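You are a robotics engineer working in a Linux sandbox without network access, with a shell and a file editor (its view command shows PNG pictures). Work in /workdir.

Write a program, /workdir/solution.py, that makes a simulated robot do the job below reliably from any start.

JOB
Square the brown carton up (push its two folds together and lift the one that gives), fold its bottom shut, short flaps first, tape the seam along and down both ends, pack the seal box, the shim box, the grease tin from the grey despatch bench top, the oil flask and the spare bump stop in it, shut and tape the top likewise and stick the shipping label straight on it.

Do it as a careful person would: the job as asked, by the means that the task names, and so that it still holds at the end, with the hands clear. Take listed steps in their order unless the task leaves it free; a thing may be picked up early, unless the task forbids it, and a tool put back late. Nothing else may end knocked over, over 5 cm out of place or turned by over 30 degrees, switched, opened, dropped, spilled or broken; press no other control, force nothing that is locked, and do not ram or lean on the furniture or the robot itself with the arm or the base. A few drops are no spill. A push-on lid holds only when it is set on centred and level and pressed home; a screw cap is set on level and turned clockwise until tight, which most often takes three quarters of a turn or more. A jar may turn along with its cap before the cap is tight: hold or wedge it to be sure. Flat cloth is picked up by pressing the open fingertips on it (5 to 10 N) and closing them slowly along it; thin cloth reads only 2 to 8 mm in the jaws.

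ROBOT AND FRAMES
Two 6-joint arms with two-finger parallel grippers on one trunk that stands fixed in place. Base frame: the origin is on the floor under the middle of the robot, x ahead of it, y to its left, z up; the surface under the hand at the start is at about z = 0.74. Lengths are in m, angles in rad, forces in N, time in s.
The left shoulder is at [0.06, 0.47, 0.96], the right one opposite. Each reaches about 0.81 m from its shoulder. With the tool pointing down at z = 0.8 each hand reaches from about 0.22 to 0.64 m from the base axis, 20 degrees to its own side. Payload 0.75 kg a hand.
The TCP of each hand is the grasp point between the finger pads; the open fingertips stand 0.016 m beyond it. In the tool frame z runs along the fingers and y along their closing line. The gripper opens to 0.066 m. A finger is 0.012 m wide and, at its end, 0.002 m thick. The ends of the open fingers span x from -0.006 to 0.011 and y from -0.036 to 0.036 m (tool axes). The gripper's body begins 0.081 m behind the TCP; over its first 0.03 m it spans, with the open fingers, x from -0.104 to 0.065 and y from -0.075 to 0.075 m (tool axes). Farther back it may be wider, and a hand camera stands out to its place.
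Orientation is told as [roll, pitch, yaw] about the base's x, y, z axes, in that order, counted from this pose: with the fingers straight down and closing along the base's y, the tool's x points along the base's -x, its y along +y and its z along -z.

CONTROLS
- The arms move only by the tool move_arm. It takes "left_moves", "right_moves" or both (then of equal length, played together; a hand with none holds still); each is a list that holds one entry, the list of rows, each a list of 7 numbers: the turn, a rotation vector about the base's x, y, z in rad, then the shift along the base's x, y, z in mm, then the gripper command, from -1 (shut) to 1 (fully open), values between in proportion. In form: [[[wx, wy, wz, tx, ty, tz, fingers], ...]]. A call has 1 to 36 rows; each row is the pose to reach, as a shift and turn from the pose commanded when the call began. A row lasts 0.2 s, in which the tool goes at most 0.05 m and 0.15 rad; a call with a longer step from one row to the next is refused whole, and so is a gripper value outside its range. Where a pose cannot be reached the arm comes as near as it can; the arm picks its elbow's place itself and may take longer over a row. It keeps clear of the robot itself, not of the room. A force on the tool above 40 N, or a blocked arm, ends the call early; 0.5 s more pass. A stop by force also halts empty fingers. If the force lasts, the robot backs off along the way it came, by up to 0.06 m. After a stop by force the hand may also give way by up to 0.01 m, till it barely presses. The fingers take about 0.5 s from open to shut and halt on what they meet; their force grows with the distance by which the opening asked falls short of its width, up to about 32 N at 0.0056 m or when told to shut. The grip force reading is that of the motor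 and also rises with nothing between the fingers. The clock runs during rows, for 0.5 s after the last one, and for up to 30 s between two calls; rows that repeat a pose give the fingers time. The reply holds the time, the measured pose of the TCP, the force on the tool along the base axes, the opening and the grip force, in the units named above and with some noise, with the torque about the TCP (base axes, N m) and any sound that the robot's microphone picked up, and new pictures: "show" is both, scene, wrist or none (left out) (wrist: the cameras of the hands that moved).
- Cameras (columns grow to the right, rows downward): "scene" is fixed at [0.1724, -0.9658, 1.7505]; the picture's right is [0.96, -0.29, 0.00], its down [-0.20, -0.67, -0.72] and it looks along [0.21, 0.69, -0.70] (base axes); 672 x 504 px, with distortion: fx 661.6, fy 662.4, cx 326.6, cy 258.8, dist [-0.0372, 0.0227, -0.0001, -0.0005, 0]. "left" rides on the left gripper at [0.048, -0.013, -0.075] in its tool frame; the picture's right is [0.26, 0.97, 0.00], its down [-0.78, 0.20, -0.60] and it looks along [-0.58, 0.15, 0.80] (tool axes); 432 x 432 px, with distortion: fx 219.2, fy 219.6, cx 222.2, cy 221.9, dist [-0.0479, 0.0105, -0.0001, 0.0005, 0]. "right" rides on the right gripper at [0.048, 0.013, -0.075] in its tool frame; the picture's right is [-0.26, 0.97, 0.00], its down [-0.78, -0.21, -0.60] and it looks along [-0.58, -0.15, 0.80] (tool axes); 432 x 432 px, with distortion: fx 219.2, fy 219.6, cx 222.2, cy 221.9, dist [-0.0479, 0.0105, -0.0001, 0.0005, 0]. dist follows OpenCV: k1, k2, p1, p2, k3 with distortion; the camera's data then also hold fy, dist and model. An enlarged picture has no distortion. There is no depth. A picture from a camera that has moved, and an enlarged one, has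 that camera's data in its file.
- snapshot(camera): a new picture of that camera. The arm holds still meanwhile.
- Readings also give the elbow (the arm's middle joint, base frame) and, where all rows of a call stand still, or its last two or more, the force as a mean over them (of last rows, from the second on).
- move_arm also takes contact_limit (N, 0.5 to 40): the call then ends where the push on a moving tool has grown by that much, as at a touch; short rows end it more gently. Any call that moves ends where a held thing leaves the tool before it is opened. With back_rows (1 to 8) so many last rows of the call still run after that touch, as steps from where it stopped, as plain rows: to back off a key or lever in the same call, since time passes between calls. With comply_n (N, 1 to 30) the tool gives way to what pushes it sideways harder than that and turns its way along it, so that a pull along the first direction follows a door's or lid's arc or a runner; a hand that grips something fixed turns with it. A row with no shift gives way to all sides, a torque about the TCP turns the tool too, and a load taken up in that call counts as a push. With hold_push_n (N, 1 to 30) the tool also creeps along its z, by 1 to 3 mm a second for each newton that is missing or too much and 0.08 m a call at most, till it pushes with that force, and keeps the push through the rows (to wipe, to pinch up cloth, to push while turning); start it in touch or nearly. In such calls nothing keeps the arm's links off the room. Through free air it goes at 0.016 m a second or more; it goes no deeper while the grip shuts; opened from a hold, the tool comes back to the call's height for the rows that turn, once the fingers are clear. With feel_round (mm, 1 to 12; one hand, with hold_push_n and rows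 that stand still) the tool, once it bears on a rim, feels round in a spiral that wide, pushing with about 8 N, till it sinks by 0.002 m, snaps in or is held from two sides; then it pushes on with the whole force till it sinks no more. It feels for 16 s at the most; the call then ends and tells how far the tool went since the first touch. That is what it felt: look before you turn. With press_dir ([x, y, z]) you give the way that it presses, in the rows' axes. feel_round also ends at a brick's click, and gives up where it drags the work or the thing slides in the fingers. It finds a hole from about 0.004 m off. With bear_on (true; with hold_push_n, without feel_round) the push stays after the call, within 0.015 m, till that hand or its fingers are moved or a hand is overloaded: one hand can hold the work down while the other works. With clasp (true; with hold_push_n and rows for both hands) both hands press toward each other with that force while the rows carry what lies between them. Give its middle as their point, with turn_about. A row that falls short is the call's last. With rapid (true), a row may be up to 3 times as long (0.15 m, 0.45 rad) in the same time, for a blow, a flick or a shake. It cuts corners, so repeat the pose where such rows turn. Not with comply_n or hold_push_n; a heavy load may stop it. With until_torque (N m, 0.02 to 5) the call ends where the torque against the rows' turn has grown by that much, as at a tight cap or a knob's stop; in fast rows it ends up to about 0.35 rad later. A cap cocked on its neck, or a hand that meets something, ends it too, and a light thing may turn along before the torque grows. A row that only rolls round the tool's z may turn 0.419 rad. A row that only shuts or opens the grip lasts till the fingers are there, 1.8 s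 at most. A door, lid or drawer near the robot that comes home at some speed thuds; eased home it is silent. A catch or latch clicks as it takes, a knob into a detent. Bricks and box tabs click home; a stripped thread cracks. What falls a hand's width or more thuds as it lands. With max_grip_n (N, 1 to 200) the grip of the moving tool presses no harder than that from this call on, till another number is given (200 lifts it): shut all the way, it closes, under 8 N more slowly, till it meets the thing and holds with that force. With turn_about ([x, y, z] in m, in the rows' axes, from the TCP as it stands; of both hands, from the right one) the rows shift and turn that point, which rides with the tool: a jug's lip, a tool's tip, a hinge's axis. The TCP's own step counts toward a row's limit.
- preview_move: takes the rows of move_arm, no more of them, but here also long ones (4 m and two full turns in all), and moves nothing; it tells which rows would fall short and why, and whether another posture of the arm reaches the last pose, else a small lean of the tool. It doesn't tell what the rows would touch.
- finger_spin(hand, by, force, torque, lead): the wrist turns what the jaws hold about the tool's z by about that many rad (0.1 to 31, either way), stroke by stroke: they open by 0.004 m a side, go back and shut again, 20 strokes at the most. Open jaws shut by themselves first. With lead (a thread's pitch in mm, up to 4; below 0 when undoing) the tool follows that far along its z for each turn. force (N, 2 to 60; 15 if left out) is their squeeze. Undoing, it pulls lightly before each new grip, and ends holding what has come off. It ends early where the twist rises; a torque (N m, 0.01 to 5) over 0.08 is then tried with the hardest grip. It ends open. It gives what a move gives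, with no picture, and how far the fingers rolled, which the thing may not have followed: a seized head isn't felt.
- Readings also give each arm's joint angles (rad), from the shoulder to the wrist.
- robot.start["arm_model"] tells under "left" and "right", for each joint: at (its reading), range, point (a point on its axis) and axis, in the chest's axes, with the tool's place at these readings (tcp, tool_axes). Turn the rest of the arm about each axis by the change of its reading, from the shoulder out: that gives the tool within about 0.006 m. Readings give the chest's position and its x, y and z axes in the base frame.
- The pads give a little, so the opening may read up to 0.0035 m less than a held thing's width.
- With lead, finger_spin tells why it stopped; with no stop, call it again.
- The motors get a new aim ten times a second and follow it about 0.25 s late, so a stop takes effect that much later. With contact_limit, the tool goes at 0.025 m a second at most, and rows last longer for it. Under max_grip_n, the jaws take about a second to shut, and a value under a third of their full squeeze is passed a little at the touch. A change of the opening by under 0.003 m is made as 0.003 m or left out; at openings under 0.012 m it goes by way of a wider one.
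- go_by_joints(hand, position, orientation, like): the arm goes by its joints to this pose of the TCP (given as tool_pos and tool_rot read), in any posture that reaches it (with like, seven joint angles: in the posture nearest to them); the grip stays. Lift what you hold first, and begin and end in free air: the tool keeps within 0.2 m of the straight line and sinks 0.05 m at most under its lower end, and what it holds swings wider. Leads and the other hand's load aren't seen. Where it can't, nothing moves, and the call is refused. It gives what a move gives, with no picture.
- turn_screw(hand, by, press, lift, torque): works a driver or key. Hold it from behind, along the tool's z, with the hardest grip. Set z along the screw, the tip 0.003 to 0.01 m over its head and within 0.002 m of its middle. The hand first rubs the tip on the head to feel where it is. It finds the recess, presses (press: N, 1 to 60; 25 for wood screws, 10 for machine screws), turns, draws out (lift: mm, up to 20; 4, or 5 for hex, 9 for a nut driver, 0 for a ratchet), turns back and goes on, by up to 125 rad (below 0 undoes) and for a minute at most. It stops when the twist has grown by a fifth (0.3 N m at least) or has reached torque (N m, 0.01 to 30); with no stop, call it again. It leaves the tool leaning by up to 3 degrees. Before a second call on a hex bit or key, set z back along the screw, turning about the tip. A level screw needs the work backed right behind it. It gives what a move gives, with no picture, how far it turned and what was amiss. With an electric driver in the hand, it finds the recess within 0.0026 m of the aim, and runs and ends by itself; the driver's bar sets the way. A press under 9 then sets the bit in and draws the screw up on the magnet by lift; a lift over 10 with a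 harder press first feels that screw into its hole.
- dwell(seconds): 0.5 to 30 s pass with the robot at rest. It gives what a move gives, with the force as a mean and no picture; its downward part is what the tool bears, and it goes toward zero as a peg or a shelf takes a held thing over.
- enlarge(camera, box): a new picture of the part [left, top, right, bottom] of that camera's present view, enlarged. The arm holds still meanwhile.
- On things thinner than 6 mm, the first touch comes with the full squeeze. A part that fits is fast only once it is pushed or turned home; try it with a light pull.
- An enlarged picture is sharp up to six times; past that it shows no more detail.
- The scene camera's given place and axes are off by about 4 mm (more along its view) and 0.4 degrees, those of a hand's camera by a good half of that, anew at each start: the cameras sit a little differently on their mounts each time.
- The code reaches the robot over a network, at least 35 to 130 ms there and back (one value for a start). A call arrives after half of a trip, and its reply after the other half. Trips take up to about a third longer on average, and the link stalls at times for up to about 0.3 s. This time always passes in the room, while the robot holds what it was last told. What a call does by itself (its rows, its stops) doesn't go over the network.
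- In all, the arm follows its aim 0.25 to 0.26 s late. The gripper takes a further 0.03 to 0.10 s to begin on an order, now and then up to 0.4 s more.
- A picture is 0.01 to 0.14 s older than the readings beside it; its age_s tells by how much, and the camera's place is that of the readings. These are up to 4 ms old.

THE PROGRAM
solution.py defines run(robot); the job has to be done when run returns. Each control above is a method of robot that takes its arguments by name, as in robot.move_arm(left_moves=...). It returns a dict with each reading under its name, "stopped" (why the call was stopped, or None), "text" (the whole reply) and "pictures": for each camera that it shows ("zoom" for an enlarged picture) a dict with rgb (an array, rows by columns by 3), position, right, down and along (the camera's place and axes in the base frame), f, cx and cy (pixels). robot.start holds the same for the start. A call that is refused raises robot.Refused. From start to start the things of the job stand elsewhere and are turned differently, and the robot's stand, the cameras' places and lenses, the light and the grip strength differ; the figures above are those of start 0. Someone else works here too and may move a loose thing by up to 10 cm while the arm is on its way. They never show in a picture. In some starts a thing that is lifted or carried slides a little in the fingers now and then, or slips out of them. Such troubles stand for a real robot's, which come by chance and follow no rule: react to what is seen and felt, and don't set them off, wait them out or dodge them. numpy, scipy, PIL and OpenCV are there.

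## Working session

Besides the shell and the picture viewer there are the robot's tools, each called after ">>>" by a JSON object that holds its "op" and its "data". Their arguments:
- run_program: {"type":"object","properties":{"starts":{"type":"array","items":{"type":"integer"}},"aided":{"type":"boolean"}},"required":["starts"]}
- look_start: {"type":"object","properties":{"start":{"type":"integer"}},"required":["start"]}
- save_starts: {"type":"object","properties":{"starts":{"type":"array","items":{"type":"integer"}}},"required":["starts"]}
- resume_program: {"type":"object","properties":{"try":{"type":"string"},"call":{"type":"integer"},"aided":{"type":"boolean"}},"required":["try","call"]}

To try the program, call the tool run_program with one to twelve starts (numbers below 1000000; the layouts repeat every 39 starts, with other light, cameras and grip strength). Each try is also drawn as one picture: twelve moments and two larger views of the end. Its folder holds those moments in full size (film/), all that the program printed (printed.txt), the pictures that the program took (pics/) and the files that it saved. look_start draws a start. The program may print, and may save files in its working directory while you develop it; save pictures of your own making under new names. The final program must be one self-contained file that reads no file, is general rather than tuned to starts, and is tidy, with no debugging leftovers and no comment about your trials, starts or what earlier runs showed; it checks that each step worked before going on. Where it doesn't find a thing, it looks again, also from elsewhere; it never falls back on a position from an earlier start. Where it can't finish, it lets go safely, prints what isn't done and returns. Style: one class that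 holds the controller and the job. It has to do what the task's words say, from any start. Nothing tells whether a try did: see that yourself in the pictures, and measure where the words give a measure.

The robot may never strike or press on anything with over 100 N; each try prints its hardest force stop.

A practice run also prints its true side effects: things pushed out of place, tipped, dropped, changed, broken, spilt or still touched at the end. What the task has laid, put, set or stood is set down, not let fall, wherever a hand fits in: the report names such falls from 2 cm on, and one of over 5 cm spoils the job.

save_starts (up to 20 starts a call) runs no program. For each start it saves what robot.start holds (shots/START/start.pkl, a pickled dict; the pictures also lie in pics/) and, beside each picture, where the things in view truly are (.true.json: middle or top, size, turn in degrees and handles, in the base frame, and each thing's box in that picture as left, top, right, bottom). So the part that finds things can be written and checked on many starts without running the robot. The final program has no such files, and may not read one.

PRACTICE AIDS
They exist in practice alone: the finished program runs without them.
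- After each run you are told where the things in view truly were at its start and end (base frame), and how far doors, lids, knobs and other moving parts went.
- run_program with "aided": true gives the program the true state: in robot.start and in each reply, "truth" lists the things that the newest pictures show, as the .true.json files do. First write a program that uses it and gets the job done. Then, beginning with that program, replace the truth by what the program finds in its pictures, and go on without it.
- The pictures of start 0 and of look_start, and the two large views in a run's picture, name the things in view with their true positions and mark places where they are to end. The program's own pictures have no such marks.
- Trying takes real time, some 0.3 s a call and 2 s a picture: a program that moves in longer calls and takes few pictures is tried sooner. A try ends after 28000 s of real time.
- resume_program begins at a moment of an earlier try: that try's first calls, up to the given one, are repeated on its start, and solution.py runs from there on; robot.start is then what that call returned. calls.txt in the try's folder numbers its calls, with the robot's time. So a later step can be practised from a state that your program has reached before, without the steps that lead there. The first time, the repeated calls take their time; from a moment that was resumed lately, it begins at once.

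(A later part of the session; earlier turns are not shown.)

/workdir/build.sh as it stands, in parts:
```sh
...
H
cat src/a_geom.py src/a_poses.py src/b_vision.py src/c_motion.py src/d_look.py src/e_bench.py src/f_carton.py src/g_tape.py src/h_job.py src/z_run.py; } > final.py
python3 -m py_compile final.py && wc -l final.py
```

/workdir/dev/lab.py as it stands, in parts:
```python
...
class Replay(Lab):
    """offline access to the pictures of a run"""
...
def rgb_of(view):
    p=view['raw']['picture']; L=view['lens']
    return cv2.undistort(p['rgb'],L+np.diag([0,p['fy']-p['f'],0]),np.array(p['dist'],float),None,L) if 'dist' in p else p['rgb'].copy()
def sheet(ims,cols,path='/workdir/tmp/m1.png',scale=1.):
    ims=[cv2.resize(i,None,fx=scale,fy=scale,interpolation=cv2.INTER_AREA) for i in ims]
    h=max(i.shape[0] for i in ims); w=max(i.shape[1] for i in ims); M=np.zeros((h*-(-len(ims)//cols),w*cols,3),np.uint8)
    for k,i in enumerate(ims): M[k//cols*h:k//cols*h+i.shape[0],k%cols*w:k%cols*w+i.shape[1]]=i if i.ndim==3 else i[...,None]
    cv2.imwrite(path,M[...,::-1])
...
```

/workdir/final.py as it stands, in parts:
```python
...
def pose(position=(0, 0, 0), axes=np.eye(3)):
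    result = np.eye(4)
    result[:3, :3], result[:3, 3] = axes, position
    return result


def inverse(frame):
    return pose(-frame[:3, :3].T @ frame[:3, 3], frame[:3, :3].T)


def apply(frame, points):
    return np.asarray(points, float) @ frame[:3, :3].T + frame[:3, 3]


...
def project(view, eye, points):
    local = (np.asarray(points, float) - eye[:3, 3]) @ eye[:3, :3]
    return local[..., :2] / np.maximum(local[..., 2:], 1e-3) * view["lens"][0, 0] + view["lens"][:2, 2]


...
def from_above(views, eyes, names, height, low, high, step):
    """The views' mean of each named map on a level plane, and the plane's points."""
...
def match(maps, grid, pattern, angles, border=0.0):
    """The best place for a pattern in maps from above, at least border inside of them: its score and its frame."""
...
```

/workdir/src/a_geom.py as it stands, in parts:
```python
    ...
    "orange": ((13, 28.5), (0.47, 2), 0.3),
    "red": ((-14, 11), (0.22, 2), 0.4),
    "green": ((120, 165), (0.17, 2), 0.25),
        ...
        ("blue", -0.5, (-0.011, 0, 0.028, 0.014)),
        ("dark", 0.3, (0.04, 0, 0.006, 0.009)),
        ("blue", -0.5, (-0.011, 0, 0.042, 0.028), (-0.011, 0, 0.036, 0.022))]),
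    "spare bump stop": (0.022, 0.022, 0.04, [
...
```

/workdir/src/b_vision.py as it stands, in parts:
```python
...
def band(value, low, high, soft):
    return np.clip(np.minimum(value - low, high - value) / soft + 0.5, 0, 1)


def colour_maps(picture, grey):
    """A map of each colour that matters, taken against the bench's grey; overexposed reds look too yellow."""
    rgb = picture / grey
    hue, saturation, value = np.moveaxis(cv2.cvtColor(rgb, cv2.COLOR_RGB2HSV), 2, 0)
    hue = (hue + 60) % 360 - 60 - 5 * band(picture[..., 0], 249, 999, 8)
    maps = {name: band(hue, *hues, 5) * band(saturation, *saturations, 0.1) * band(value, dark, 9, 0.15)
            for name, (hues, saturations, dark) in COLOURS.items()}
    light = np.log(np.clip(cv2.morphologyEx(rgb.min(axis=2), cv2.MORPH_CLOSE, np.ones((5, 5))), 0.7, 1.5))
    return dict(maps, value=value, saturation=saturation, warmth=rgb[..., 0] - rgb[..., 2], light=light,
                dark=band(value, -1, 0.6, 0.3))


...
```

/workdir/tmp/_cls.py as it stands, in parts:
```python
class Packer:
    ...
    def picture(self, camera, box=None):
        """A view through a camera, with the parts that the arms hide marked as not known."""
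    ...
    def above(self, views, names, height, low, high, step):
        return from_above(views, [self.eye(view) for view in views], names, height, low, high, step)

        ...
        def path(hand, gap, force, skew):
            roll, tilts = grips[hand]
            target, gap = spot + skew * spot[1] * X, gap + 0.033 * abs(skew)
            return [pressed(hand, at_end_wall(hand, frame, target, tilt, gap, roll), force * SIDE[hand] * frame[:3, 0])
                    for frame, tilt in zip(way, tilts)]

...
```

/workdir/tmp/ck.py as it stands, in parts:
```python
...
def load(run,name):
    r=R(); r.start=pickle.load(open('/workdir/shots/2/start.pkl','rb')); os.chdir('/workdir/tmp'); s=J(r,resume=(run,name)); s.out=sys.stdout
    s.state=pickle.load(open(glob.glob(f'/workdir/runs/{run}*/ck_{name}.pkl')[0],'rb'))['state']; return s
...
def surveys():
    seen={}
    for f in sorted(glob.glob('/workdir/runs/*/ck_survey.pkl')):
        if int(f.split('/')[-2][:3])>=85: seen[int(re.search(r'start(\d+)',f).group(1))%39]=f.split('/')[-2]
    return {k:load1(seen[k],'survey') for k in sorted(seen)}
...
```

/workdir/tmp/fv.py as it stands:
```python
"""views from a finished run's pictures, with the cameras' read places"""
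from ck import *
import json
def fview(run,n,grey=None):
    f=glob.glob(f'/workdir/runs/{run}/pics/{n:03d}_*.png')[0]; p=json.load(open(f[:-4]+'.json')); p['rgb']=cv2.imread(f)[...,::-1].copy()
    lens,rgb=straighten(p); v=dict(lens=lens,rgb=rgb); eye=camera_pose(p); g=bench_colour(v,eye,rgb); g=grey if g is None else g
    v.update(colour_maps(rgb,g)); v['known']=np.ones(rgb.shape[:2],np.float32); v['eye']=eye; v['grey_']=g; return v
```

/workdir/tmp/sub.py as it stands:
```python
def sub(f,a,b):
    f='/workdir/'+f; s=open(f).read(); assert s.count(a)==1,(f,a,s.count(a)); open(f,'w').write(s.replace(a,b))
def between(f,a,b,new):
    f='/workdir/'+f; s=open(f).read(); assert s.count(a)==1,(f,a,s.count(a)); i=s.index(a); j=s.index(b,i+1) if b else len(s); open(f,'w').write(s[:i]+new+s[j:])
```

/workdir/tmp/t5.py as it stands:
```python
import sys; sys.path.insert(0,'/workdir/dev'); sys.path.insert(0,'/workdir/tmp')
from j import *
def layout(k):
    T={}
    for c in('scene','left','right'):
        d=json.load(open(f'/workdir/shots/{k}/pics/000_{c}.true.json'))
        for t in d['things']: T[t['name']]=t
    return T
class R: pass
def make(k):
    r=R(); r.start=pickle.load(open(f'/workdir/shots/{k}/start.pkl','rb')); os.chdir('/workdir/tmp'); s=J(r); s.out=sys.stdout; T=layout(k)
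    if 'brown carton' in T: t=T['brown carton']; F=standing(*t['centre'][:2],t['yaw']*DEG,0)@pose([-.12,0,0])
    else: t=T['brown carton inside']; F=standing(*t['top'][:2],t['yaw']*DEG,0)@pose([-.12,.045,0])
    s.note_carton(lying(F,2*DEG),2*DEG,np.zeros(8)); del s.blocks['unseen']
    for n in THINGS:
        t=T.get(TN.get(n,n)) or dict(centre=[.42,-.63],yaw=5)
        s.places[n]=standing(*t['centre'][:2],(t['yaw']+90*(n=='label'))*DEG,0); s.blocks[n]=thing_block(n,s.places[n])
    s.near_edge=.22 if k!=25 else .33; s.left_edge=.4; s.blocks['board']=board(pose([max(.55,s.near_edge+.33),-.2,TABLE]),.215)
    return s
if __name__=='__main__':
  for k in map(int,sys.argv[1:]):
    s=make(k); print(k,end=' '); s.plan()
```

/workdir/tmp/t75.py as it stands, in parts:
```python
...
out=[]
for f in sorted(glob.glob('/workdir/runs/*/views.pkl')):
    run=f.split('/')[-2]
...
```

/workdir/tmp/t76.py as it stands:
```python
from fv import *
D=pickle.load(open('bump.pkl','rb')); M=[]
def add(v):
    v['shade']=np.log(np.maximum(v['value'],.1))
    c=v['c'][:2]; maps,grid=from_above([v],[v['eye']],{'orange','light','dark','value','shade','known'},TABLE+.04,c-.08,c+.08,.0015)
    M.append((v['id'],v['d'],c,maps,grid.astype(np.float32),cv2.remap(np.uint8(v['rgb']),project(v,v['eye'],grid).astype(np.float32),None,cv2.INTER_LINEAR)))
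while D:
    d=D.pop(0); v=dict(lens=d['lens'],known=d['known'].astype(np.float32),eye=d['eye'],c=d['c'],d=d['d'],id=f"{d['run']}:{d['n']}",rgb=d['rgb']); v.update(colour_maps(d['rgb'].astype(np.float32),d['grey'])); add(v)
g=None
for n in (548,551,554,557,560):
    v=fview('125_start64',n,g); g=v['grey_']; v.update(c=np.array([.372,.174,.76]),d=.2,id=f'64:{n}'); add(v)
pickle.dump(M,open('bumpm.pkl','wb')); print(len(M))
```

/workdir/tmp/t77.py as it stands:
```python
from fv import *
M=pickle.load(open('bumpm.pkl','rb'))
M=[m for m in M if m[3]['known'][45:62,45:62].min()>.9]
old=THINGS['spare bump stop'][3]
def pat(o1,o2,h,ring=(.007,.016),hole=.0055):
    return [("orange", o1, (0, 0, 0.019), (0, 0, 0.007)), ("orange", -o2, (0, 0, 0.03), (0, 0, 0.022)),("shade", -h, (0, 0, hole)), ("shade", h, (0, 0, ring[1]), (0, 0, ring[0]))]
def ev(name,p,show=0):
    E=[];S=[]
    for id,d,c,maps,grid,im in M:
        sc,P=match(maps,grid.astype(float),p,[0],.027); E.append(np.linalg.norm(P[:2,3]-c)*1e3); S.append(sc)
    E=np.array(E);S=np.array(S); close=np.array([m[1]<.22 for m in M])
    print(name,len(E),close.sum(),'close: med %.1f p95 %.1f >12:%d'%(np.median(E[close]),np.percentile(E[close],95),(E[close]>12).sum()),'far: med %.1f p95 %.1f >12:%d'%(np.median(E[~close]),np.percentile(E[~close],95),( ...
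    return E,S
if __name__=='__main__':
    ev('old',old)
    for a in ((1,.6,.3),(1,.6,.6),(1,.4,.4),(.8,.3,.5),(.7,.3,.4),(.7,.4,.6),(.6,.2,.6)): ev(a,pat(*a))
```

```bash
cd /workdir/tmp && cat > t78.py <<'E'
from t77 import *
p=pat(.7,.4,.6); E,S=ev('x',p); ims=[]
for k in np.argsort(-E)[:24]:
    id,d,c,maps,grid,im=M[k]; sc,P=match(maps,grid.astype(float),p,[0],.027); im=cv2.resize(im,None,fx=1.5,fy=1.5); u=((P[:2,3]-grid[0,0,:2])*1e3)[::-1].astype(int).tolist(); cv2.circle(im,u,19,(0,255,0),1); cv2.circle(im,(80,80),2,(0,0,255),-1)
    cv2.putText(im,f'{id[:3]}{id[9:]} {E[k]:.0f} {sc:.2f}',(0,10),0,.38,(255,255,0)); ims.append(im)
sheet(ims,6)
E
python3 t78.py
```

```text
x 542 277 close: med 4.0 p95 8.4 >12:8 far: med 4.1 p95 10.8 >12:11 score [0.53 0.65 0.8  1.23] [6. 8. 2. 8. 1.]
```

View /workdir/tmp/m1.png

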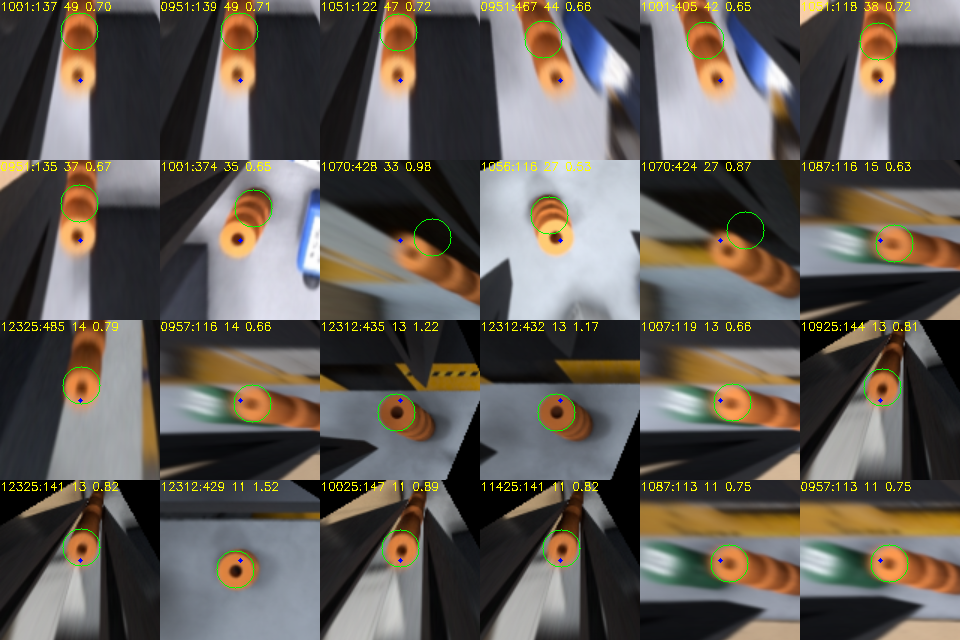

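```bash
cd /workdir/tmp && cat > t79.py <<'E'
from t77 import *
for id,d,c,maps,grid,im in M:
    if id in('100_start1:137','100_start1:374','105_start6:116','095_start1:467','123_start25:485','123_start12:429'):
        u=np.unravel_index(cv2.blur(im[35:70,35:70,1].astype(np.float32)*(im[35:70,35:70,0]>1.2*im[35:70,35:70,2]),(5,5)).argmax(),(35,35)); u=(u[0]+35,u[1]+35)
        print(id,im[u],maps['orange'][u].round(2),maps['value'][u].round(2))
for d in pickle.load(open('bump.pkl','rb')):
    if f"{d['run']}:{d['n']}" in('100_start1:137','100_start1:374','105_start6:116','095_start1:467'): print(d['run'],d['n'],d['grey'])
E
python3 t79.py
```

```text
095_start1:467 [232 185 151] 0.03 1.28
100_start1:137 [241 203 166] 0.0 1.16
100_start1:374 [253 200 115] 0.0 1.42
105_start6:116 [254 204 118] 0.04 1.27
123_start12:429 [224 133  64] 1.0 1.66
123_start25:485 [194 156 133] 0.0 1.17
095_start1 467 [174.026 173.868 183.283]
100_start1 137 [193.269 193.066 203.714]
100_start1 374 [178.456 178.181 187.816]
105_start6 116 [200.131 208.472 218.833]
```

```bash
cd /workdir && python3 - <<'E'
import sys; sys.path.insert(0,'tmp')
from sub import *
sub('src/b_vision.py','''    hue = (hue + 60) % 360 - 60 - 5 * band(picture[..., 0], 249, 999, 8)
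''','''    burnt = band(picture[..., 0], 249, 999, 8)
    hue = (hue + 60) % 360 - 60 - 5 * burnt
''')
sub('src/b_vision.py','''    light = np.log(''','''    maps["orange"] = np.maximum(maps["orange"], burnt * maps["tape"])
    light = np.log(''')
sub('src/b_vision.py','''                dark=band(value, -1, 0.6, 0.3))''','''                dark=band(value, -1, 0.6, 0.3), glow=maps["orange"] * np.log(np.maximum(value / 0.3, 1)))''')
E
cd tmp; sed -i "s/'shade','known'/'shade','known','glow','warmth'/" t76.py; python3 t76.py; cat > t80.py <<'E'
from t77 import *
def pat2(o1,o2,h,m='glow',ring=(.007,.016),hole=.0055,g=None):
    return [("orange", o1, (0, 0, 0.019), (0, 0, 0.007)), ("orange", -o2, (0, 0, 0.03), (0, 0, 0.022)),(m, -h, (0, 0, hole)), (m, h if g is None else g, (0, 0, ring[1]), (0, 0, ring[0]))]
if __name__=='__main__':
  ev('old',old); ev('shade',pat(.7,.4,.6))
  for a in ((.7,.4,.3),(.7,.4,.6),(.6,.3,.6),(.5,.2,.6),(.7,.4,.6,'warmth'),(.6,.3,1,'warmth'),(.6,.3,.6,'glow',(.007,.013),.005),(.7,.3,.6,'glow',(.008,.018),.005)): ev(a,pat2(*a))
E
python3 t80.py
```

```text
895
old 542 277 close: med 5.0 p95 14.5 >12:19 far: med 5.0 p95 31.0 >12:24 score [0.72 0.74 0.79 1.  ] [ 7. 28.  2. 30.  1.]
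shade 542 277 close: med 4.0 p95 8.4 >12:7 far: med 4.1 p95 10.7 >12:10 score [0.63 0.66 0.82 1.23] [6. 8. 2. 8. 1.]
(0.7, 0.4, 0.3) 542 277 close: med 4.0 p95 9.6 >12:9 far: med 4.7 p95 11.9 >12:14 score [0.56 0.58 0.65 0.89] [6. 8. 2. 8. 1.]
(0.7, 0.4, 0.6) 542 277 close: med 4.0 p95 8.8 >12:9 far: med 4.1 p95 10.7 >12:10 score [0.61 0.66 0.77 1.22] [6. 8. 2. 8. 1.]
(0.6, 0.3, 0.6) 542 277 close: med 4.0 p95 8.4 >12:8 far: med 4.1 p95 10.7 >12:10 score [0.55 0.6  0.71 1.14] [6. 8. 2. 8. 1.]
(0.5, 0.2, 0.6) 542 277 close: med 4.0 p95 8.4 >12:8 far: med 4.1 p95 10.7 >12:10 score [0.49 0.55 0.65 1.07] [6. 8. 2. 8. 1.]
(0.7, 0.4, 0.6, 'warmth') 542 277 close: med 4.0 p95 9.3 >12:8 far: med 4.3 p95 10.8 >12:12 score [0.56 0.58 0.68 0.96] [6. 8. 2. 8. 1.]
(0.6, 0.3, 1, 'warmth') 542 277 close: med 4.0 p95 8.4 >12:7 far: med 4.1 p95 10.8 >12:11 score [0.52 0.59 0.72 1.17] [6. 8. 2. 8. 1.]
(0.6, 0.3, 0.6, 'glow', (0.007, 0.013), 0.005) 542 277 close: med 4.0 p95 8.8 >12:8 far: med 4.1 p95 10.8 >12:10 score [0.58 0.62 0.74 1.19] [6. 8. 2. 8. 1.]
(0.7, 0.3, 0.6, 'glow', (0.008, 0.018), 0.005) 542 277 close: med 4.0 p95 9.3 >12:8 far: med 4.5 p95 11.1 >12:12 score [0.59 0.65 0.78 1.26] [6. 6. 2. 8. 1.]
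```

```bash
cd /workdir/tmp && cat > t78.py <<'E'
from t80 import *
p=pat2(.6,.3,.6); E,S=ev('x',p); ims=[]
for k in np.argsort(-E)[:12]:
    id,d,c,maps,grid,im=M[k]; sc,P=match(maps,grid.astype(float),p,[0],.027); im=cv2.resize(im,None,fx=1.5,fy=1.5); u=((P[:2,3]-grid[0,0,:2])*1e3)[::-1].astype(int).tolist(); cv2.circle(im,u,19,(0,255,0),1); cv2.circle(im,(80,80),2,(0,0,255),-1)
    cv2.putText(im,f'{id[:3]}{id[9:]} {E[k]:.0f} {sc:.2f}',(0,10),0,.38,(255,255,0)); ims.append(np.vstack([im,cv2.resize(np.dstack([np.uint8(np.clip(maps['glow']*140,0,255))]*3),None,fx=1.5,fy=1.5)]))
sheet(ims,6)
E
python3 t78.py
```

```text
x 542 277 close: med 4.0 p95 8.4 >12:8 far: med 4.1 p95 10.7 >12:10 score [0.55 0.6  0.71 1.14] [6. 8. 2. 8. 1.]
```

View /workdir/tmp/m1.png

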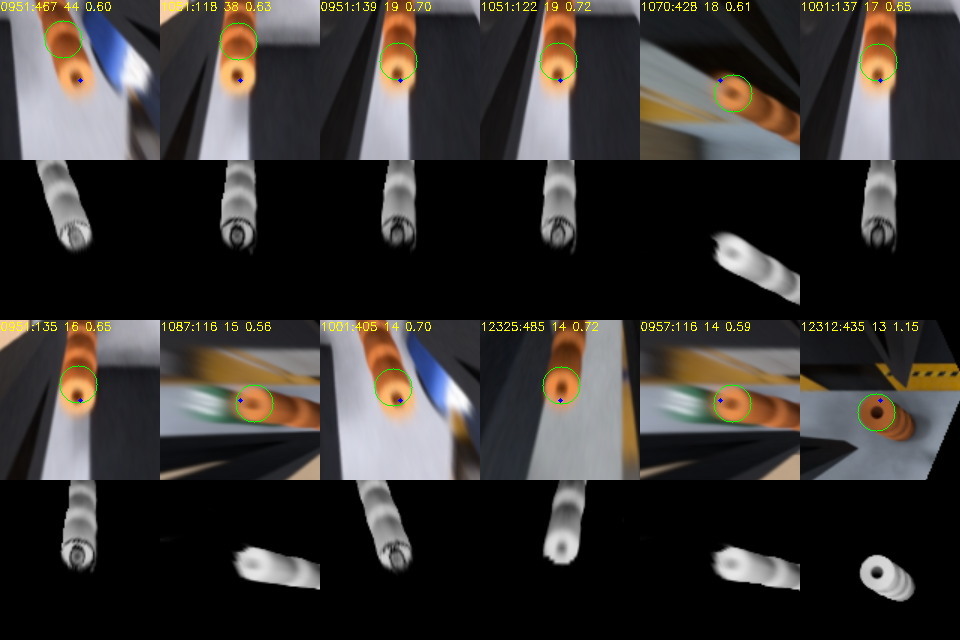

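```bash
cd /workdir && python3 - <<'E'
import sys; sys.path.insert(0,'tmp')
from sub import *
sub('src/b_vision.py','''    maps["orange"] = np.maximum(maps["orange"], burnt * maps["tape"])
''','''    maps["orange"] = np.maximum(maps["orange"], burnt * band(hue, 13, 38, 5) * band(saturation, 0.4, 2, 0.1))
''')
sub('src/b_vision.py','''band(picture[..., 0], 249, 999, 8)''','''band(picture[..., 0], 246, 999, 10)''')
E
cd tmp; python3 t76.py; python3 t78.py; python3 - <<'E'
from t80 import *
for id,d,c,maps,grid,im in M:
    if id in('105_start1:118','095_start1:467'): print(id, im[46:58,52].tolist(), maps['orange'][46:58,52].round(1))
E
```

```text
895
x 542 277 close: med 4.0 p95 8.4 >12:8 far: med 4.1 p95 10.1 >12:7 score [0.55 0.6  0.71 1.14] [6. 8. 2. 8. 1.]
095_start1:467 [[230, 156, 94], [211, 137, 79], [190, 118, 63], [169, 99, 48], [153, 85, 36], [140, 74, 28], [143, 79, 34], [148, 85, 41], [159, 97, 53], [173, 112, 67], [188, 128, 82], [202, 143, 97]] [0.7 0.7 0.8 0.9 1.  1.  0.9 0.9 0.9 0.8 0.7 0.6]
105_start1:118 [[188, 130, 74], [154, 96, 46], [133, 73, 29], [113, 53, 14], [109, 48, 11], [116, 54, 15], [126, 64, 23], [155, 93, 46], [183, 120, 68], [204, 142, 86], [226, 165, 105], [242, 183, 121]] [0.3 0.7 0.8 1.  1.  1.  1.  0.8 0.5 0.4 0.2 0.2]
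```

```bash
cd /workdir && python3 - <<'E'
import sys; sys.path.insert(0,'tmp')
from sub import *
sub('src/b_vision.py','''    maps["orange"] = np.maximum(maps["orange"], burnt * band(hue, 13, 38, 5) * band(saturation, 0.4, 2, 0.1))
''','')
sub('src/b_vision.py','''    burnt = band(picture[..., 0], 246, 999, 10)
    hue = (hue + 60) % 360 - 60 - 5 * burnt
''','''    hue = (hue + 60) % 360 - 60 - 5 * band(picture[..., 0], 249, 999, 8)
''')
sub('src/b_vision.py','glow=maps["orange"]','glow=maps["amber"]')
sub('src/a_geom.py','''    "red": ((-14''','''    "amber": ((13, 38), (0.44, 2), 0.3),
    "red": ((-14''')
E
cd tmp; sed -i "s/'glow','warmth'/'glow','amber'/" t76.py; python3 t76.py; cat > t81.py <<'E'
from t77 import *
def pat3(o1,a1,o2,h,ring=(.007,.016),hole=.0055):
    return [("orange", o1, (0, 0, 0.019), (0, 0, 0.007)),("amber", a1, (0, 0, 0.019), (0, 0, 0.007)), ("amber", -o2, (0, 0, 0.03), (0, 0, 0.022)),('glow', -h, (0, 0, hole)), ('glow', h, (0, 0, ring[1]), (0, 0, ring[0]))]
if __name__=='__main__':
  for a in ((.6,0,.3,.6),(.3,.3,.3,.6),(0,.6,.3,.6),(.2,.5,.4,.6),(.2,.5,.3,.5)): ev(a,pat3(*a))
E
python3 t81.py
```

```text
895
(0.6, 0, 0.3, 0.6) 542 277 close: med 4.0 p95 8.4 >12:7 far: med 4.1 p95 10.8 >12:11 score [0.49 0.55 0.7  1.14] [6. 8. 2. 8. 1.]
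(0.3, 0.3, 0.3, 0.6) 542 277 close: med 4.0 p95 8.4 >12:7 far: med 4.1 p95 9.8 >12:9 score [0.53 0.58 0.73 1.15] [6. 8. 2. 8. 1.]
(0, 0.6, 0.3, 0.6) 542 277 close: med 4.0 p95 8.4 >12:7 far: med 4.1 p95 9.3 >12:7 score [0.57 0.64 0.75 1.17] [6. 8. 2. 8. 1.]
(0.2, 0.5, 0.4, 0.6) 542 277 close: med 4.0 p95 8.4 >12:8 far: med 4.1 p95 9.4 >12:7 score [0.58 0.64 0.8  1.23] [6. 8. 2. 8. 1.]
(0.2, 0.5, 0.3, 0.5) 542 277 close: med 4.0 p95 8.4 >12:8 far: med 4.1 p95 9.8 >12:9 score [0.6  0.63 0.78 1.14] [6. 8. 2. 8. 1.]
```

```bash
cd /workdir/tmp && cat > t82.py <<'E'
from t81 import *
del M
P={'old':old,'a':pat3(.35,.3,.35,.6),'b':pat3(.6,.15,.4,.5),'c':pat3(0,.6,.3,.6)}
done=set()
for f in sorted(glob.glob('/workdir/runs/*/views.pkl'))[::-1]:
    run=f.split('/')[-2]; st=run.split('start')[1]
    if int(run[:3])<85 or st in done or not os.path.exists(f.replace('views','ck_survey')): continue
    done.add(st); s=Replay(run); k=[v['camera'] for v in s.saved].index('scene'); W=[s.get(v) for v in s.saved[:k+1]]
    c=[v['truth']['spare bump stop']['centre'] for v in s.saved if 'spare bump stop' in v['truth']][0][:2]; o=[]
    maps,grid=s.above(W,{'orange','amber','glow','light','dark'},TABLE+.04,(.45-.49,.05-.49),(.45+.49,.05+.49),.003)
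    for n,p in P.items():
        sc,F=match(maps,grid,p,[0],.027); far={k:v*(np.linalg.norm(grid[...,:2]-c,axis=2)>.04) for k,v in maps.items()}; s2,_=match(far,grid,p,[0],.027)
        o.append(f'{n} {sc:.2f}/{s2:.2f} e{np.linalg.norm(F[:2,3]-c)*1e3:.0f}')
    print(st,*o,sep=' | ')
E
python3 t82.py
```

```text
30 | old 0.80/0.39 e6 | a 0.90/0.46 e2 | b 0.90/0.39 e2 | c 0.89/0.52 e2
28 | old 0.78/0.40 e4 | a 0.93/0.45 e3 | b 0.92/0.38 e4 | c 0.91/0.65 e3
25 | old 0.72/0.37 e8 | a 0.78/0.50 e5 | b 0.79/0.42 e5 | c 0.76/0.74 e5
21 | old 1.06/0.35 e2 | a 1.30/0.46 e2 | b 1.26/0.39 e2 | c 1.26/0.53 e2
12 | old 1.14/0.38 e10 | a 1.34/0.48 e10 | b 1.31/0.42 e10 | c 1.30/0.53 e10
10 | old 0.68/0.25 e5 | a 0.94/0.47 e3 | b 0.89/0.38 e3 | c 0.97/0.66 e3
51 | old 1.24/0.39 e8 | a 1.43/0.48 e8 | b 1.40/0.41 e8 | c 1.38/0.53 e8
27 | old 0.80/0.36 e5 | a 0.93/0.46 e5 | b 0.94/0.40 e5 | c 0.91/0.52 e5
23 | old 0.83/0.40 e5 | a 1.02/0.49 e5 | b 1.00/0.42 e5 | c 1.00/0.59 e5
22 | old 0.93/0.43 e11 | a 1.11/0.49 e6 | b 1.08/0.43 e6 | c 1.08/0.67 e6
4 | old 0.81/0.27 e1 | a 1.00/0.45 e4 | b 0.98/0.41 e4 | c 0.98/0.62 e4
37 | old 0.92/0.40 e5 | a 1.15/0.48 e5 | b 1.12/0.45 e5 | c 1.12/0.68 e5
29 | old 0.97/0.40 e3 | a 1.15/0.50 e3 | b 1.11/0.44 e3 | c 1.12/0.55 e3
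17 | old 0.76/0.36 e9 | a 0.93/0.45 e9 | b 0.90/0.42 e9 | c 0.94/0.51 e9
15 | old 0.89/0.36 e2 | a 0.99/0.43 e2 | b 0.99/0.37 e2 | c 0.97/0.48 e4
13 | old 0.95/0.39 e1 | a 1.20/0.49 e4 | b 1.15/0.44 e4 | c 1.18/0.60 e4
7 | old 1.06/0.43 e6 | a 1.13/0.45 e4 | b 1.12/0.43 e5 | c 1.10/0.53 e4
5 | old 0.92/0.53 e6 | a 1.13/0.48 e6 | b 1.11/0.45 e6 | c 1.11/0.57 e6
11 | old 1.05/0.39 e8 | a 1.28/0.46 e5 | b 1.24/0.41 e5 | c 1.25/0.50 e5
20 | old 0.85/0.42 e9 | a 1.01/0.51 e4 | b 0.99/0.44 e4 | c 0.99/0.61 e4
19 | old 0.72/0.43 e9 | a 0.91/0.47 e9 | b 0.89/0.43 e9 | c 0.91/0.59 e9
18 | old 0.72/0.43 e4 | a 0.86/0.48 e2 | b 0.86/0.42 e2 | c 0.85/0.58 e2
16 | old 0.86/0.36 e6 | a 0.98/0.48 e6 | b 0.97/0.43 e6 | c 0.95/0.69 e6
0 | old 0.74/0.41 e6 | a 0.79/0.47 e7 | b 0.80/0.42 e7 | c 0.77/0.59 e7
9 | old 0.80/0.41 e8 | a 0.90/0.44 e7 | b 0.90/0.41 e8 | c 0.88/0.67 e7
8 | old 0.85/0.37 e6 | a 0.96/0.46 e5 | b 0.95/0.40 e5 | c 0.94/0.68 e5
6 | old 0.59/0.40 e4 | a 0.82/0.50 e4 | b 0.75/0.43 e4 | c 0.87/0.66 e4
3 | old 0.75/0.41 e5 | a 0.82/0.52 e3 | b 0.82/0.47 e3 | c 0.80/0.70 e1
14 | old 0.98/0.40 e4 | a 1.19/0.48 e4 | b 1.15/0.42 e4 | c 1.16/0.60 e4
1 | old 0.65/0.43 e4 | a 0.81/0.49 e2 | b 0.77/0.43 e2 | c 0.84/0.66 e2
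2 | old 0.98/0.41 e4 | a 1.22/0.45 e4 | b 1.17/0.41 e4 | c 1.20/0.61 e4
```

```bash
cd /workdir && python3 - <<'E'
import sys; sys.path.insert(0,'tmp')
from sub import *
between('src/a_geom.py','''        ("orange", 1, (0, 0, 0.019), (0, 0, 0.007)), ("orange", -0.6''','''    "label": (0.057''','''        ("orange", 0.5, (0, 0, 0.019), (0, 0, 0.007)), ("amber", 0.2, (0, 0, 0.019), (0, 0, 0.007)),
        ("amber", -0.4, (0, 0, 0.03), (0, 0, 0.022)),
        ("glow", -0.6, (0, 0, 0.0055)), ("glow", 0.6, (0, 0, 0.016), (0, 0, 0.007))]),
''')
E
sed -n '/"spare bump stop": (0.022/,/"label"/p' src/a_geom.py; cd tmp; python3 - <<'E'
from t77 import *
ev('new',old)
E
```

```text
    "spare bump stop": (0.022, 0.022, 0.04, [
        ("orange", 0.5, (0, 0, 0.019), (0, 0, 0.007)), ("amber", 0.2, (0, 0, 0.019), (0, 0, 0.007)),
        ("amber", -0.4, (0, 0, 0.03), (0, 0, 0.022)),
        ("glow", -0.6, (0, 0, 0.0055)), ("glow", 0.6, (0, 0, 0.016), (0, 0, 0.007))]),
    "label": (0.057, 0.038, 0.075, [
new 542 277 close: med 4.0 p95 8.4 >12:8 far: med 4.1 p95 10.4 >12:10 score [0.54 0.62 0.78 1.21] [6. 8. 2. 8. 1.]
```

```bash
cd /workdir/tmp && cat > t83.py <<'E'
from ck import *
out=[]
for f in sorted(glob.glob('/workdir/runs/*/views.pkl')):
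    run=f.split('/')[-2]
    if int(run[:3])<95: continue
    s=Replay(run)
    for v in s.saved:
        if v['camera']=='scene' or v.get('tag'): continue
        T=pose(v['state'][v['camera']+'_tool_pos'],Rotation.from_euler('xyz',v['state'][v['camera']+'_tool_rot']).as_matrix()@TOOL_DOWN)
        for name in SLOTS:
            t=v['truth'].get(name)
            if t is None or t['tilt']>3 or t['foot_top_z'][0]>.742: continue
            c=np.array(t['centre']); l=apply(inverse(T),c)
            if np.hypot(*l[:2])>.03 or not -.01<l[2]<.12: continue
            w=s.get(v); eye=s.eye(w); L,W,H,pat=THINGS[name]
            maps,grid=from_above([w],[eye],{'orange','amber','glow','light','dark','blue','red','green','known','value','saturation'},TABLE+H,c[:2]-.09,c[:2]+.09,.0015)
            im=cv2.remap(rgb_of(w),project(w,eye,grid).astype(np.float32),None,cv2.INTER_LINEAR)
            out.append(dict(name=name,id=f"{run[:3]}s{run[9:]}:{v['n']}",c=c[:2],yaw=t['yaw'],z=l[2],maps={k:a.astype(np.float16) for k,a in maps.items()},im=im,g0=grid[0,0],open=v['state'][v['camera']+'_opening']))
pickle.dump(out,open('items.pkl','wb')); print(len(out))
E
python3 t83.py; cat > t84.py <<'E'
from ck import *
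D=pickle.load(open('items.pkl','rb'))
def ev(name,pat=None,show=0,quiet=False):
    L,W,H,p=THINGS[name]; pat=pat or p; R=[]
    for d in D:
        if d['name']!=name: continue
        n=d['im'].shape; grid=d['g0']+np.stack(np.meshgrid(np.arange(n[0]),np.arange(n[1]),[0],indexing='ij'),-1)[:,:,0]*.0015
        maps={k:a.astype(np.float32) for k,a in d['maps'].items()}
        ang=[0] if L==W else (d['yaw']+np.r_[-10:11:5,170:191:5])*DEG
        sc,P=match(maps,grid,pat,ang,.055); e=np.linalg.norm(P[:2,3]-d['c'])*1e3
        R.append((e,sc,d,P))
    E=np.array([r[0] for r in R]);S=np.array([r[1] for r in R]); Zs=np.array([r[2]['z'] for r in R])
    for lo,hi in((.07,.2),(.025,.07),(-1,.025)):
        k=(Zs>=lo)&(Zs<hi); print(name,lo,k.sum(),'err',np.percentile(E[k],[50,90,100]).round(0),'>12:',(E[k]>12).sum(),'score',np.percentile(S[k],[0,5,50]).round(2))
    ims=[]
    for e,sc,d,P in sorted(R,key=lambda r:-r[0])[:show]:
        im=cv2.resize(d['im'],None,fx=1.5,fy=1.5); pts=((apply(P,np.array([[1,1,0],[1,-1,0],[-1,-1,0],[-1,1,0]])*[L,W,0])-d['g0'])[:,1::-1]*1e3).astype(np.int32); cv2.polylines(im,[pts],True,(0,255,0),1); cv2.circle(im,(90,90),2,(255,0,255),-1)
        cv2.putText(im,f"{d['id']} {e:.0f} {sc:.2f} z{d['z']*1e3:.0f}",(0,10),0,.36,(255,255,0)); ims.append(im)
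    return ims
if __name__=='__main__':
    sheet(sum((ev(n,show=6) for n in SLOTS),[]),6)
E
python3 t84.py
```

```text
1414
seal box 0.07 92 err [ 4.  7. 13.] >12: 1 score [0.65 0.71 1.19]
seal box 0.025 87 err [ 5.  7. 13.] >12: 1 score [0.61 0.82 1.15]
seal box -1 87 err [ 5.  8. 13.] >12: 1 score [0.5  0.63 0.82]
shim box 0.07 113 err [ 4.  8. 14.] >12: 3 score [0.79 1.08 1.22]
shim box 0.025 108 err [ 5.  8. 14.] >12: 2 score [0.47 0.82 1.18]
shim box -1 87 err [ 5. 14. 34.] >12: 11 score [0.22 0.53 0.85]
grease tin 0.07 103 err [ 4.  8. 14.] >12: 1 score [0.85 0.94 1.07]
grease tin 0.025 102 err [ 5.  8. 14.] >12: 2 score [0.88 0.92 1.09]
grease tin -1 100 err [ 5.  9. 15.] >12: 4 score [0.52 0.64 0.79]
oil flask 0.07 80 err [ 5. 10. 26.] >12: 8 score [0.85 0.94 1.05]
oil flask 0.025 78 err [ 5. 16. 27.] >12: 11 score [0.8  0.86 0.99]
oil flask -1 78 err [ 6. 21. 27.] >12: 12 score [0.49 0.57 0.72]
spare bump stop 0.07 113 err [ 4.  7. 12.] >12: 1 score [0.66 0.94 1.16]
spare bump stop 0.025 96 err [ 4.  7. 42.] >12: 2 score [0.09 1.04 1.28]
spare bump stop -1 90 err [ 5.  8. 12.] >12: 4 score [0.73 0.82 1.17]
```

View /workdir/tmp/m1.png

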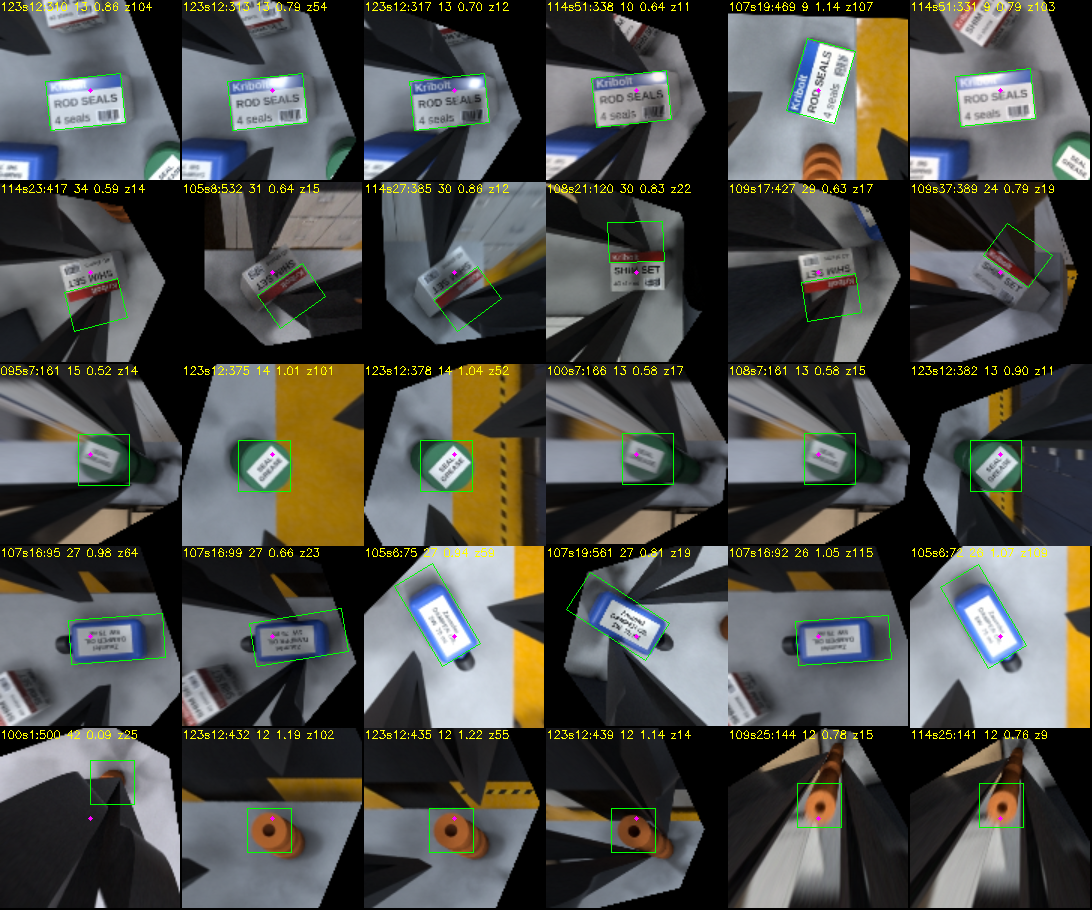

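```bash
cd /workdir/tmp && python3 - <<'E'
from t84 import *
for d in D:
    if d['id'] in('105s6:72','107s16:92') and d['name']=='oil flask':
        n=d['im'].shape; grid=d['g0']+np.stack(np.meshgrid(np.arange(n[0]),np.arange(n[1]),[0],indexing='ij'),-1)[:,:,0]*.0015
        maps={k:a.astype(np.float32) for k,a in d['maps'].items()}
        for a in (0,180):
            sc,P=match(maps,grid,THINGS['oil flask'][3],(d['yaw']+a+np.r_[-10:11:5])*DEG,.055); print(d['id'],a,sc,(P[:2,3]-d['c'])*1e3)
            pts=apply(P,[[x,0,0] for x in np.arange(.02,.06,.004)]); ij=np.round((pts-d['g0'])[:,:2]/.0015).astype(int); print(maps['dark'][ij[:,0],ij[:,1]].round(1),maps['value'][ij[:,0],ij[:,1]].round(2),maps['blue'][ij[:,0],ij[:,1]].round(1))
E
grep -h "find oil" ../runs/1[0-2]*/log.txt | awk '{print $0}' | sed 's/.*err//' | tr -d '[]' | awk '{e=sqrt($1*$1+$2*$2); n++; if(e>14) b++} END{print n,b}'
```

```text
105s6:72 0 0.9759972 [-3. -6.]
[0.  0.  0.  1.  0.5 0.5 0.  0.  0.  0. ] [1.17 1.18 1.   0.37 0.61 0.59 0.82 1.03 1.04 1.06] [0.1 1.  1.  0.  0.  0.  0.  0.  0.  0. ]
105s6:72 180 1.074526 [-19.5 -16.5]
[0.  0.  0.4 0.9 1.  0.9 0.7 0.5 0.  0. ] [1.13 0.93 0.64 0.47 0.45 0.49 0.53 0.6  0.8  0.85] [1.  1.  0.8 0.  0.  0.  0.  0.  0.  0. ]
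107s16:92 0 0.9862173 [6. 6.]
[0.  0.  0.2 1.  0.8 0.8 0.  0.  0.  0. ] [1.16 1.04 0.71 0.24 0.51 0.52 0.82 0.95 0.97 0.97] [0.9 1.  0.9 0.  0.  0.  0.  0.  0.  0. ]
107s16:92 180 1.0464056 [ 4.5 25.5]
[0.  0.  0.7 1.  0.9 0.8 0.6 0.2 0.1 0. ] [1.11 0.87 0.54 0.43 0.48 0.51 0.57 0.69 0.73 0.74] [1.  1.  0.1 0.  0.  0.  0.  0.  0.  0. ]
339 6
```

```bash
cd /workdir/tmp && python3 - <<'E'
from t84 import *
p=THINGS['oil flask'][3]; base=[p[0],p[1],p[3]]
for x,w,a,b in((.038,.008,.3,.3),(.038,.008,.3,.2),(.037,.008,.4,.3),(.037,.008,.3,.2)):
    cap=(x,0,.006,w); print(x,w,a,b)
    ev('oil flask',base+[('dark',a,cap),('dark',-b,(x,0,.006,.02),(x,0,.006,w+.003))])
E
```

```text
0.038 0.008 0.3 0.3
oil flask 0.07 80 err [ 5.  8. 23.] >12: 4 score [0.81 0.93 1.01]
oil flask 0.025 78 err [ 5.  9. 24.] >12: 5 score [0.82 0.85 0.95]
oil flask -1 78 err [ 6. 10. 27.] >12: 5 score [0.46 0.55 0.66]
0.038 0.008 0.3 0.2
oil flask 0.07 80 err [ 5.  8. 26.] >12: 5 score [0.81 0.97 1.03]
oil flask 0.025 78 err [ 5.  9. 27.] >12: 6 score [0.84 0.89 0.96]
oil flask -1 78 err [ 6. 10. 27.] >12: 6 score [0.53 0.59 0.68]
0.037 0.008 0.4 0.3
oil flask 0.07 80 err [ 5.  8. 22.] >12: 3 score [0.81 1.   1.09]
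oil flask 0.025 78 err [ 6.  9. 24.] >12: 4 score [0.88 0.93 1.04]
oil flask -1 78 err [ 7. 10. 27.] >12: 5 score [0.56 0.63 0.74]
0.037 0.008 0.3 0.2
oil flask 0.07 80 err [ 5.  9. 23.] >12: 4 score [0.81 0.96 1.03]
oil flask 0.025 78 err [ 5.  9. 24.] >12: 4 score [0.85 0.9  0.97]
oil flask -1 78 err [ 6. 10. 27.] >12: 7 score [0.53 0.58 0.69]
```

```bash
cd /workdir && python3 - <<'E'
import sys; sys.path.insert(0,'tmp')
from sub import *
sub('src/a_geom.py','''        ("dark", 0.3, (0.04, 0, 0.006, 0.009)),
''','''        ("dark", 0.4, (0.038, 0, 0.006, 0.008)), ("dark", -0.35, (0.038, 0, 0.006, 0.02), (0.038, 0, 0.006, 0.011)),
''')
E
cd tmp; python3 - <<'E'
from t84 import *
sheet(ev('oil flask',show=6),6)
E
```

```text
oil flask 0.07 80 err [ 5.  9. 23.] >12: 4 score [0.82 1.   1.09]
oil flask 0.025 78 err [ 6.  9. 24.] >12: 4 score [0.88 0.91 1.02]
oil flask -1 78 err [ 6. 10. 27.] >12: 5 score [0.52 0.61 0.72]
```

View /workdir/tmp/m1.png

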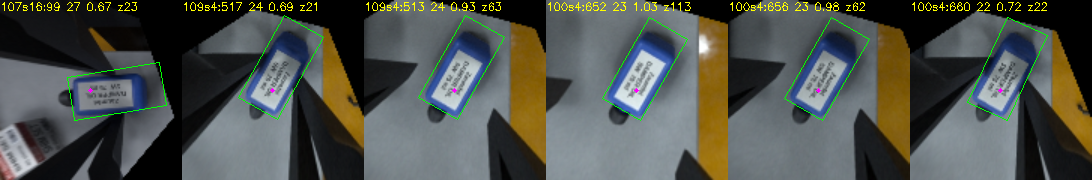

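```bash
cd /workdir && for r in runs/11[0-9]_* runs/12[45]_*; do [ -s $r/printed.txt ] && grep -q "At " $r/printed.txt && { echo "== $r"; cut -c1-170 $r/printed.txt | grep -v "^The carton is"; }; done; grep -h "slipped\|not gripped\|left the" runs/*/log.txt | cut -c1-150 | tail -20; ls runs/125_start43 runs/133_start43
```

```text
== runs/111_start22
At 583 s: the roller did not get over the near edge.
At 771 s: the tape does not cover the seam and both ends.
At 936 s: the tape does not cover the seam and both ends.
== runs/111_start23
At 852 s: a move was stopped (stopped in row 9 (left hand): the held thing left the tool; the commanded pose is now the measured one).
At 890 s: the grease tin is not where it was seen.
At 928 s: the grease tin is not where it was seen.
At 965 s: the grease tin is not where it was seen.
Giving up (Trouble('the grease tin is not where it was seen')). Not done: pack the grease tin; pack the oil flask; pack the spare bump stop; fold the top's short flaps; s
== runs/111_start51
At 632 s: the seal box was not gripped properly.
At 660 s: the seal box was not gripped properly.
At 688 s: the seal box was not gripped properly.
At 716 s: the seal box was not gripped properly.
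Giving up (Trouble('the seal box was not gripped properly')). Not done: pack the seal box; pack the shim box; pack the grease tin; pack the oil flask; pack the spare bump
== runs/124_start35
At 691 s: a move was stopped (stopped in row 5 (left hand): the held thing left the tool; the commanded pose is now the measured one).
== runs/124_start60
At 755 s: a move was stopped (stopped in row 5 (left hand): the held thing left the tool; the commanded pose is now the measured one).
== runs/125_start43
At 191 s: a move was stopped (stopped in row 5 (left hand): the held thing left the tool; the commanded pose is now the measured one).
At 687 s: a move was stopped (stopped in row 28 (right hand): the held thing left the tool; the commanded pose is now the measured one).
At 1148 s: the tape gun was not found.
At 1224 s: the tape gun was not found.
At 1300 s: the tape gun was not found.
At 1377 s: the tape gun was not found.
Giving up (Trouble('the tape gun was not found')). Not done: shut and tape the top; stick the label on
== runs/125_start44
At 1089 s: a move was stopped (stopped in row 4 (right hand): the held thing left the tool; the commanded pose is now the measured one).
== runs/125_start52
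At 791 s: a move was stopped (stopped in row 5 (left hand): the held thing left the tool; the commanded pose is now the measured one).
== runs/125_start56
At 227 s: the shim box cannot be gripped as planned.
At 822 s: a move was stopped (stopped in row 5 (left hand): the held thing left the tool; the commanded pose is now the measured one).
== runs/125_start64
At 193 s: the shim box cannot be gripped as planned.
At 860 s: the spare bump stop is not where it was seen.
At 889 s: the spare bump stop is not where it was seen.
At 918 s: the spare bump stop is not where it was seen.
At 947 s: the spare bump stop is not where it was seen.
Giving up (Trouble('the spare bump stop is not where it was seen')). Not done: pack the spare bump stop; fold the top's short flaps; shut and tape the top; stick the labe
[394 663] RECOVER a move was stopped (stopped in row 4 (right hand): the held thing left the tool; the commanded pose is now the measured one) ['seal'
[518 901] text stopped in row 5 (left hand): the held thing left the tool; the commanded pose is now the measured one
[518 901] RECOVER a move was stopped (stopped in row 5 (left hand): the held thing left the tool; the commanded pose is now the measured one) ['attemp
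[569 976] text stopped in row 5 (left hand): the held thing left the tool; the commanded pose is now the measured one
[569 976] RECOVER a move was stopped (stopped in row 5 (left hand): the held thing left the tool; the commanded pose is now the measured one) ['attemp
[81 141] RECOVER row 5 (left hand): the held thing left the tool ['attempt', 'park', 'take_item', 'move', 'play']
[128 200] RECOVER the shim box was not gripped properly ['attempt', 'park', 'take_item']
[83 146] RECOVER row 5 (left hand): the held thing left the tool ['attempt', 'park', 'take_item', 'move', 'play']
[259 462] RECOVER the tape gun was not gripped ['attempt', 'seal', 'take_gun']
[291 517] RECOVER the tape gun was not gripped ['attempt', 'seal', 'take_gun']
[336 591] RECOVER the tape gun was not gripped ['attempt', 'seal', 'take_gun']
[380 664] RECOVER the tape gun was not gripped ['attempt', 'seal', 'take_gun']
[380 664] TROUBLE the tape gun was not gripped ['attempt', 'seal', 'take_gun']
[123 186] RECOVER row 5 (left hand): the held thing left the tool ['attempt', 'park', 'take_item', 'move', 'play']
[511 879] RECOVER row 4 (left hand): the held thing left the tool ['attempt', 'pack', 'travel', 'swing', 'play']
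[577 1029] RECOVER row 4 (right hand): the held thing left the tool ['attempt', 'seal', 'take_gun', 'move', 'play']
[639 1092] RECOVER row 7 (right hand): the held thing left the tool ['attempt', 'seal', 'take_gun', 'move', 'play']
[309 549] RECOVER row 5 (right hand): the held thing left the tool ['attempt', 'seal', 'take_gun', 'move', 'play']
[64 687] a move was stopped (stopped in row 25 (right hand): the held thing left the tool; the commanded pose is now the measured one)
[65 688] a move was stopped (stopped in row 30 (right hand): the held thing left the tool; the commanded pose is now the measured one)
runs/125_start43:
calls.txt
film
film.png
pics
printed.txt
solution.py

runs/133_start43:
calls.txt
film
film.png
log.txt
pics
printed.txt
solution.py
```

```bash
cd /workdir && grep -n "def press_along" -A22 src/f_carton.py; grep -n "gun" src/f_carton.py src/e_bench.py src/d_look.py src/c_motion.py | cut -c1-160; sed -n '376,392p' runs/125_start43/calls.txt | cut -c1-120
```

```text
21:    def press_along(self, grip=1, **paths):
22-        """Presses the fingertips on a thing and draws it along their paths, leading on by as much as the arms trail."""
23-        press = {"hold_push_n": 6 / len(paths)}
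24-
25-        def over(end, height):
26-            return {hand: leaned(hand, shifted(path[end], height * Z)) for hand, path in paths.items()}
27-
28-        self.travel(grip=dict.fromkeys(paths, grip), **over(0, 0.04))
29-        self.move(speed=0.05, free=paths, **{hand: shifted(path[0], 0.006 * Z) for hand, path in paths.items()})
30-        self.move(speed=0.015, rest=10, options=press, **{hand: path[0] for hand, path in paths.items()})
31-        first = {hand: self.offset(hand) for hand in paths}
32-        self.move(speed=0.06, spin=0.3, options=press, **{hand: path[1:] for hand, path in paths.items()})
33-        leads = {hand: (first[hand] - self.offset(hand)) * [1, 1, 0] for hand in paths}
34-        self.move(speed=0.04, options=press, **{hand: shifted(path[-1], leads[hand]) for hand, path in paths.items()})
35-        ways_up = {hand: [shifted(paths[hand][-1], 0.003 * Z), end] for hand, end in over(-1, 0.06).items()}
36-        self.move(speed=0.06, free=paths, **ways_up)
37-
38-    def drag(self):
39-        """Slides the flat carton to the place for squaring, with both hands if the left one reaches it."""
40-        aim = self.fold_place
41-        for slack in (0.006, 0.008, 0.012, 0.016, 0.02, 0.02, 0.025):
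42-            if self.suits(partial(squaring, slide=self.slide), self.left_fold(), self.fold_place, slack):
43-                return
src/e_bench.py:16:            if self.find_near(name, views, pose([0.45, -0.6 if name == "tape gun" else 0.1, TABLE]), 0.38) is None:
src/e_bench.py:153:        return -0.011 < self.opening(hand) - {"tape gun": 0.026, "label": 0}.get(name, 2 * THINGS[name][1]) < 0.005
src/d_look.py:198:                middle = pose([0.45, -0.55 if name == "tape gun" else 0.05, TABLE])
376 678.9 s move_arm
377 680.6 s move_arm
378 687.2 s move_arm
379 688.5 s move_arm
380 690.7 s move_arm
381 692.9 s move_arm
382 697.1 s move_arm
383 698.1 s dwell
384 698.2 s snapshot
385 699.2 s dwell
386 699.3 s snapshot
387 699.4 s snapshot
388 704.6 s move_arm
389 705.6 s dwell
390 705.7 s snapshot
391 707.3 s move_arm
392 708.3 s dwell
```

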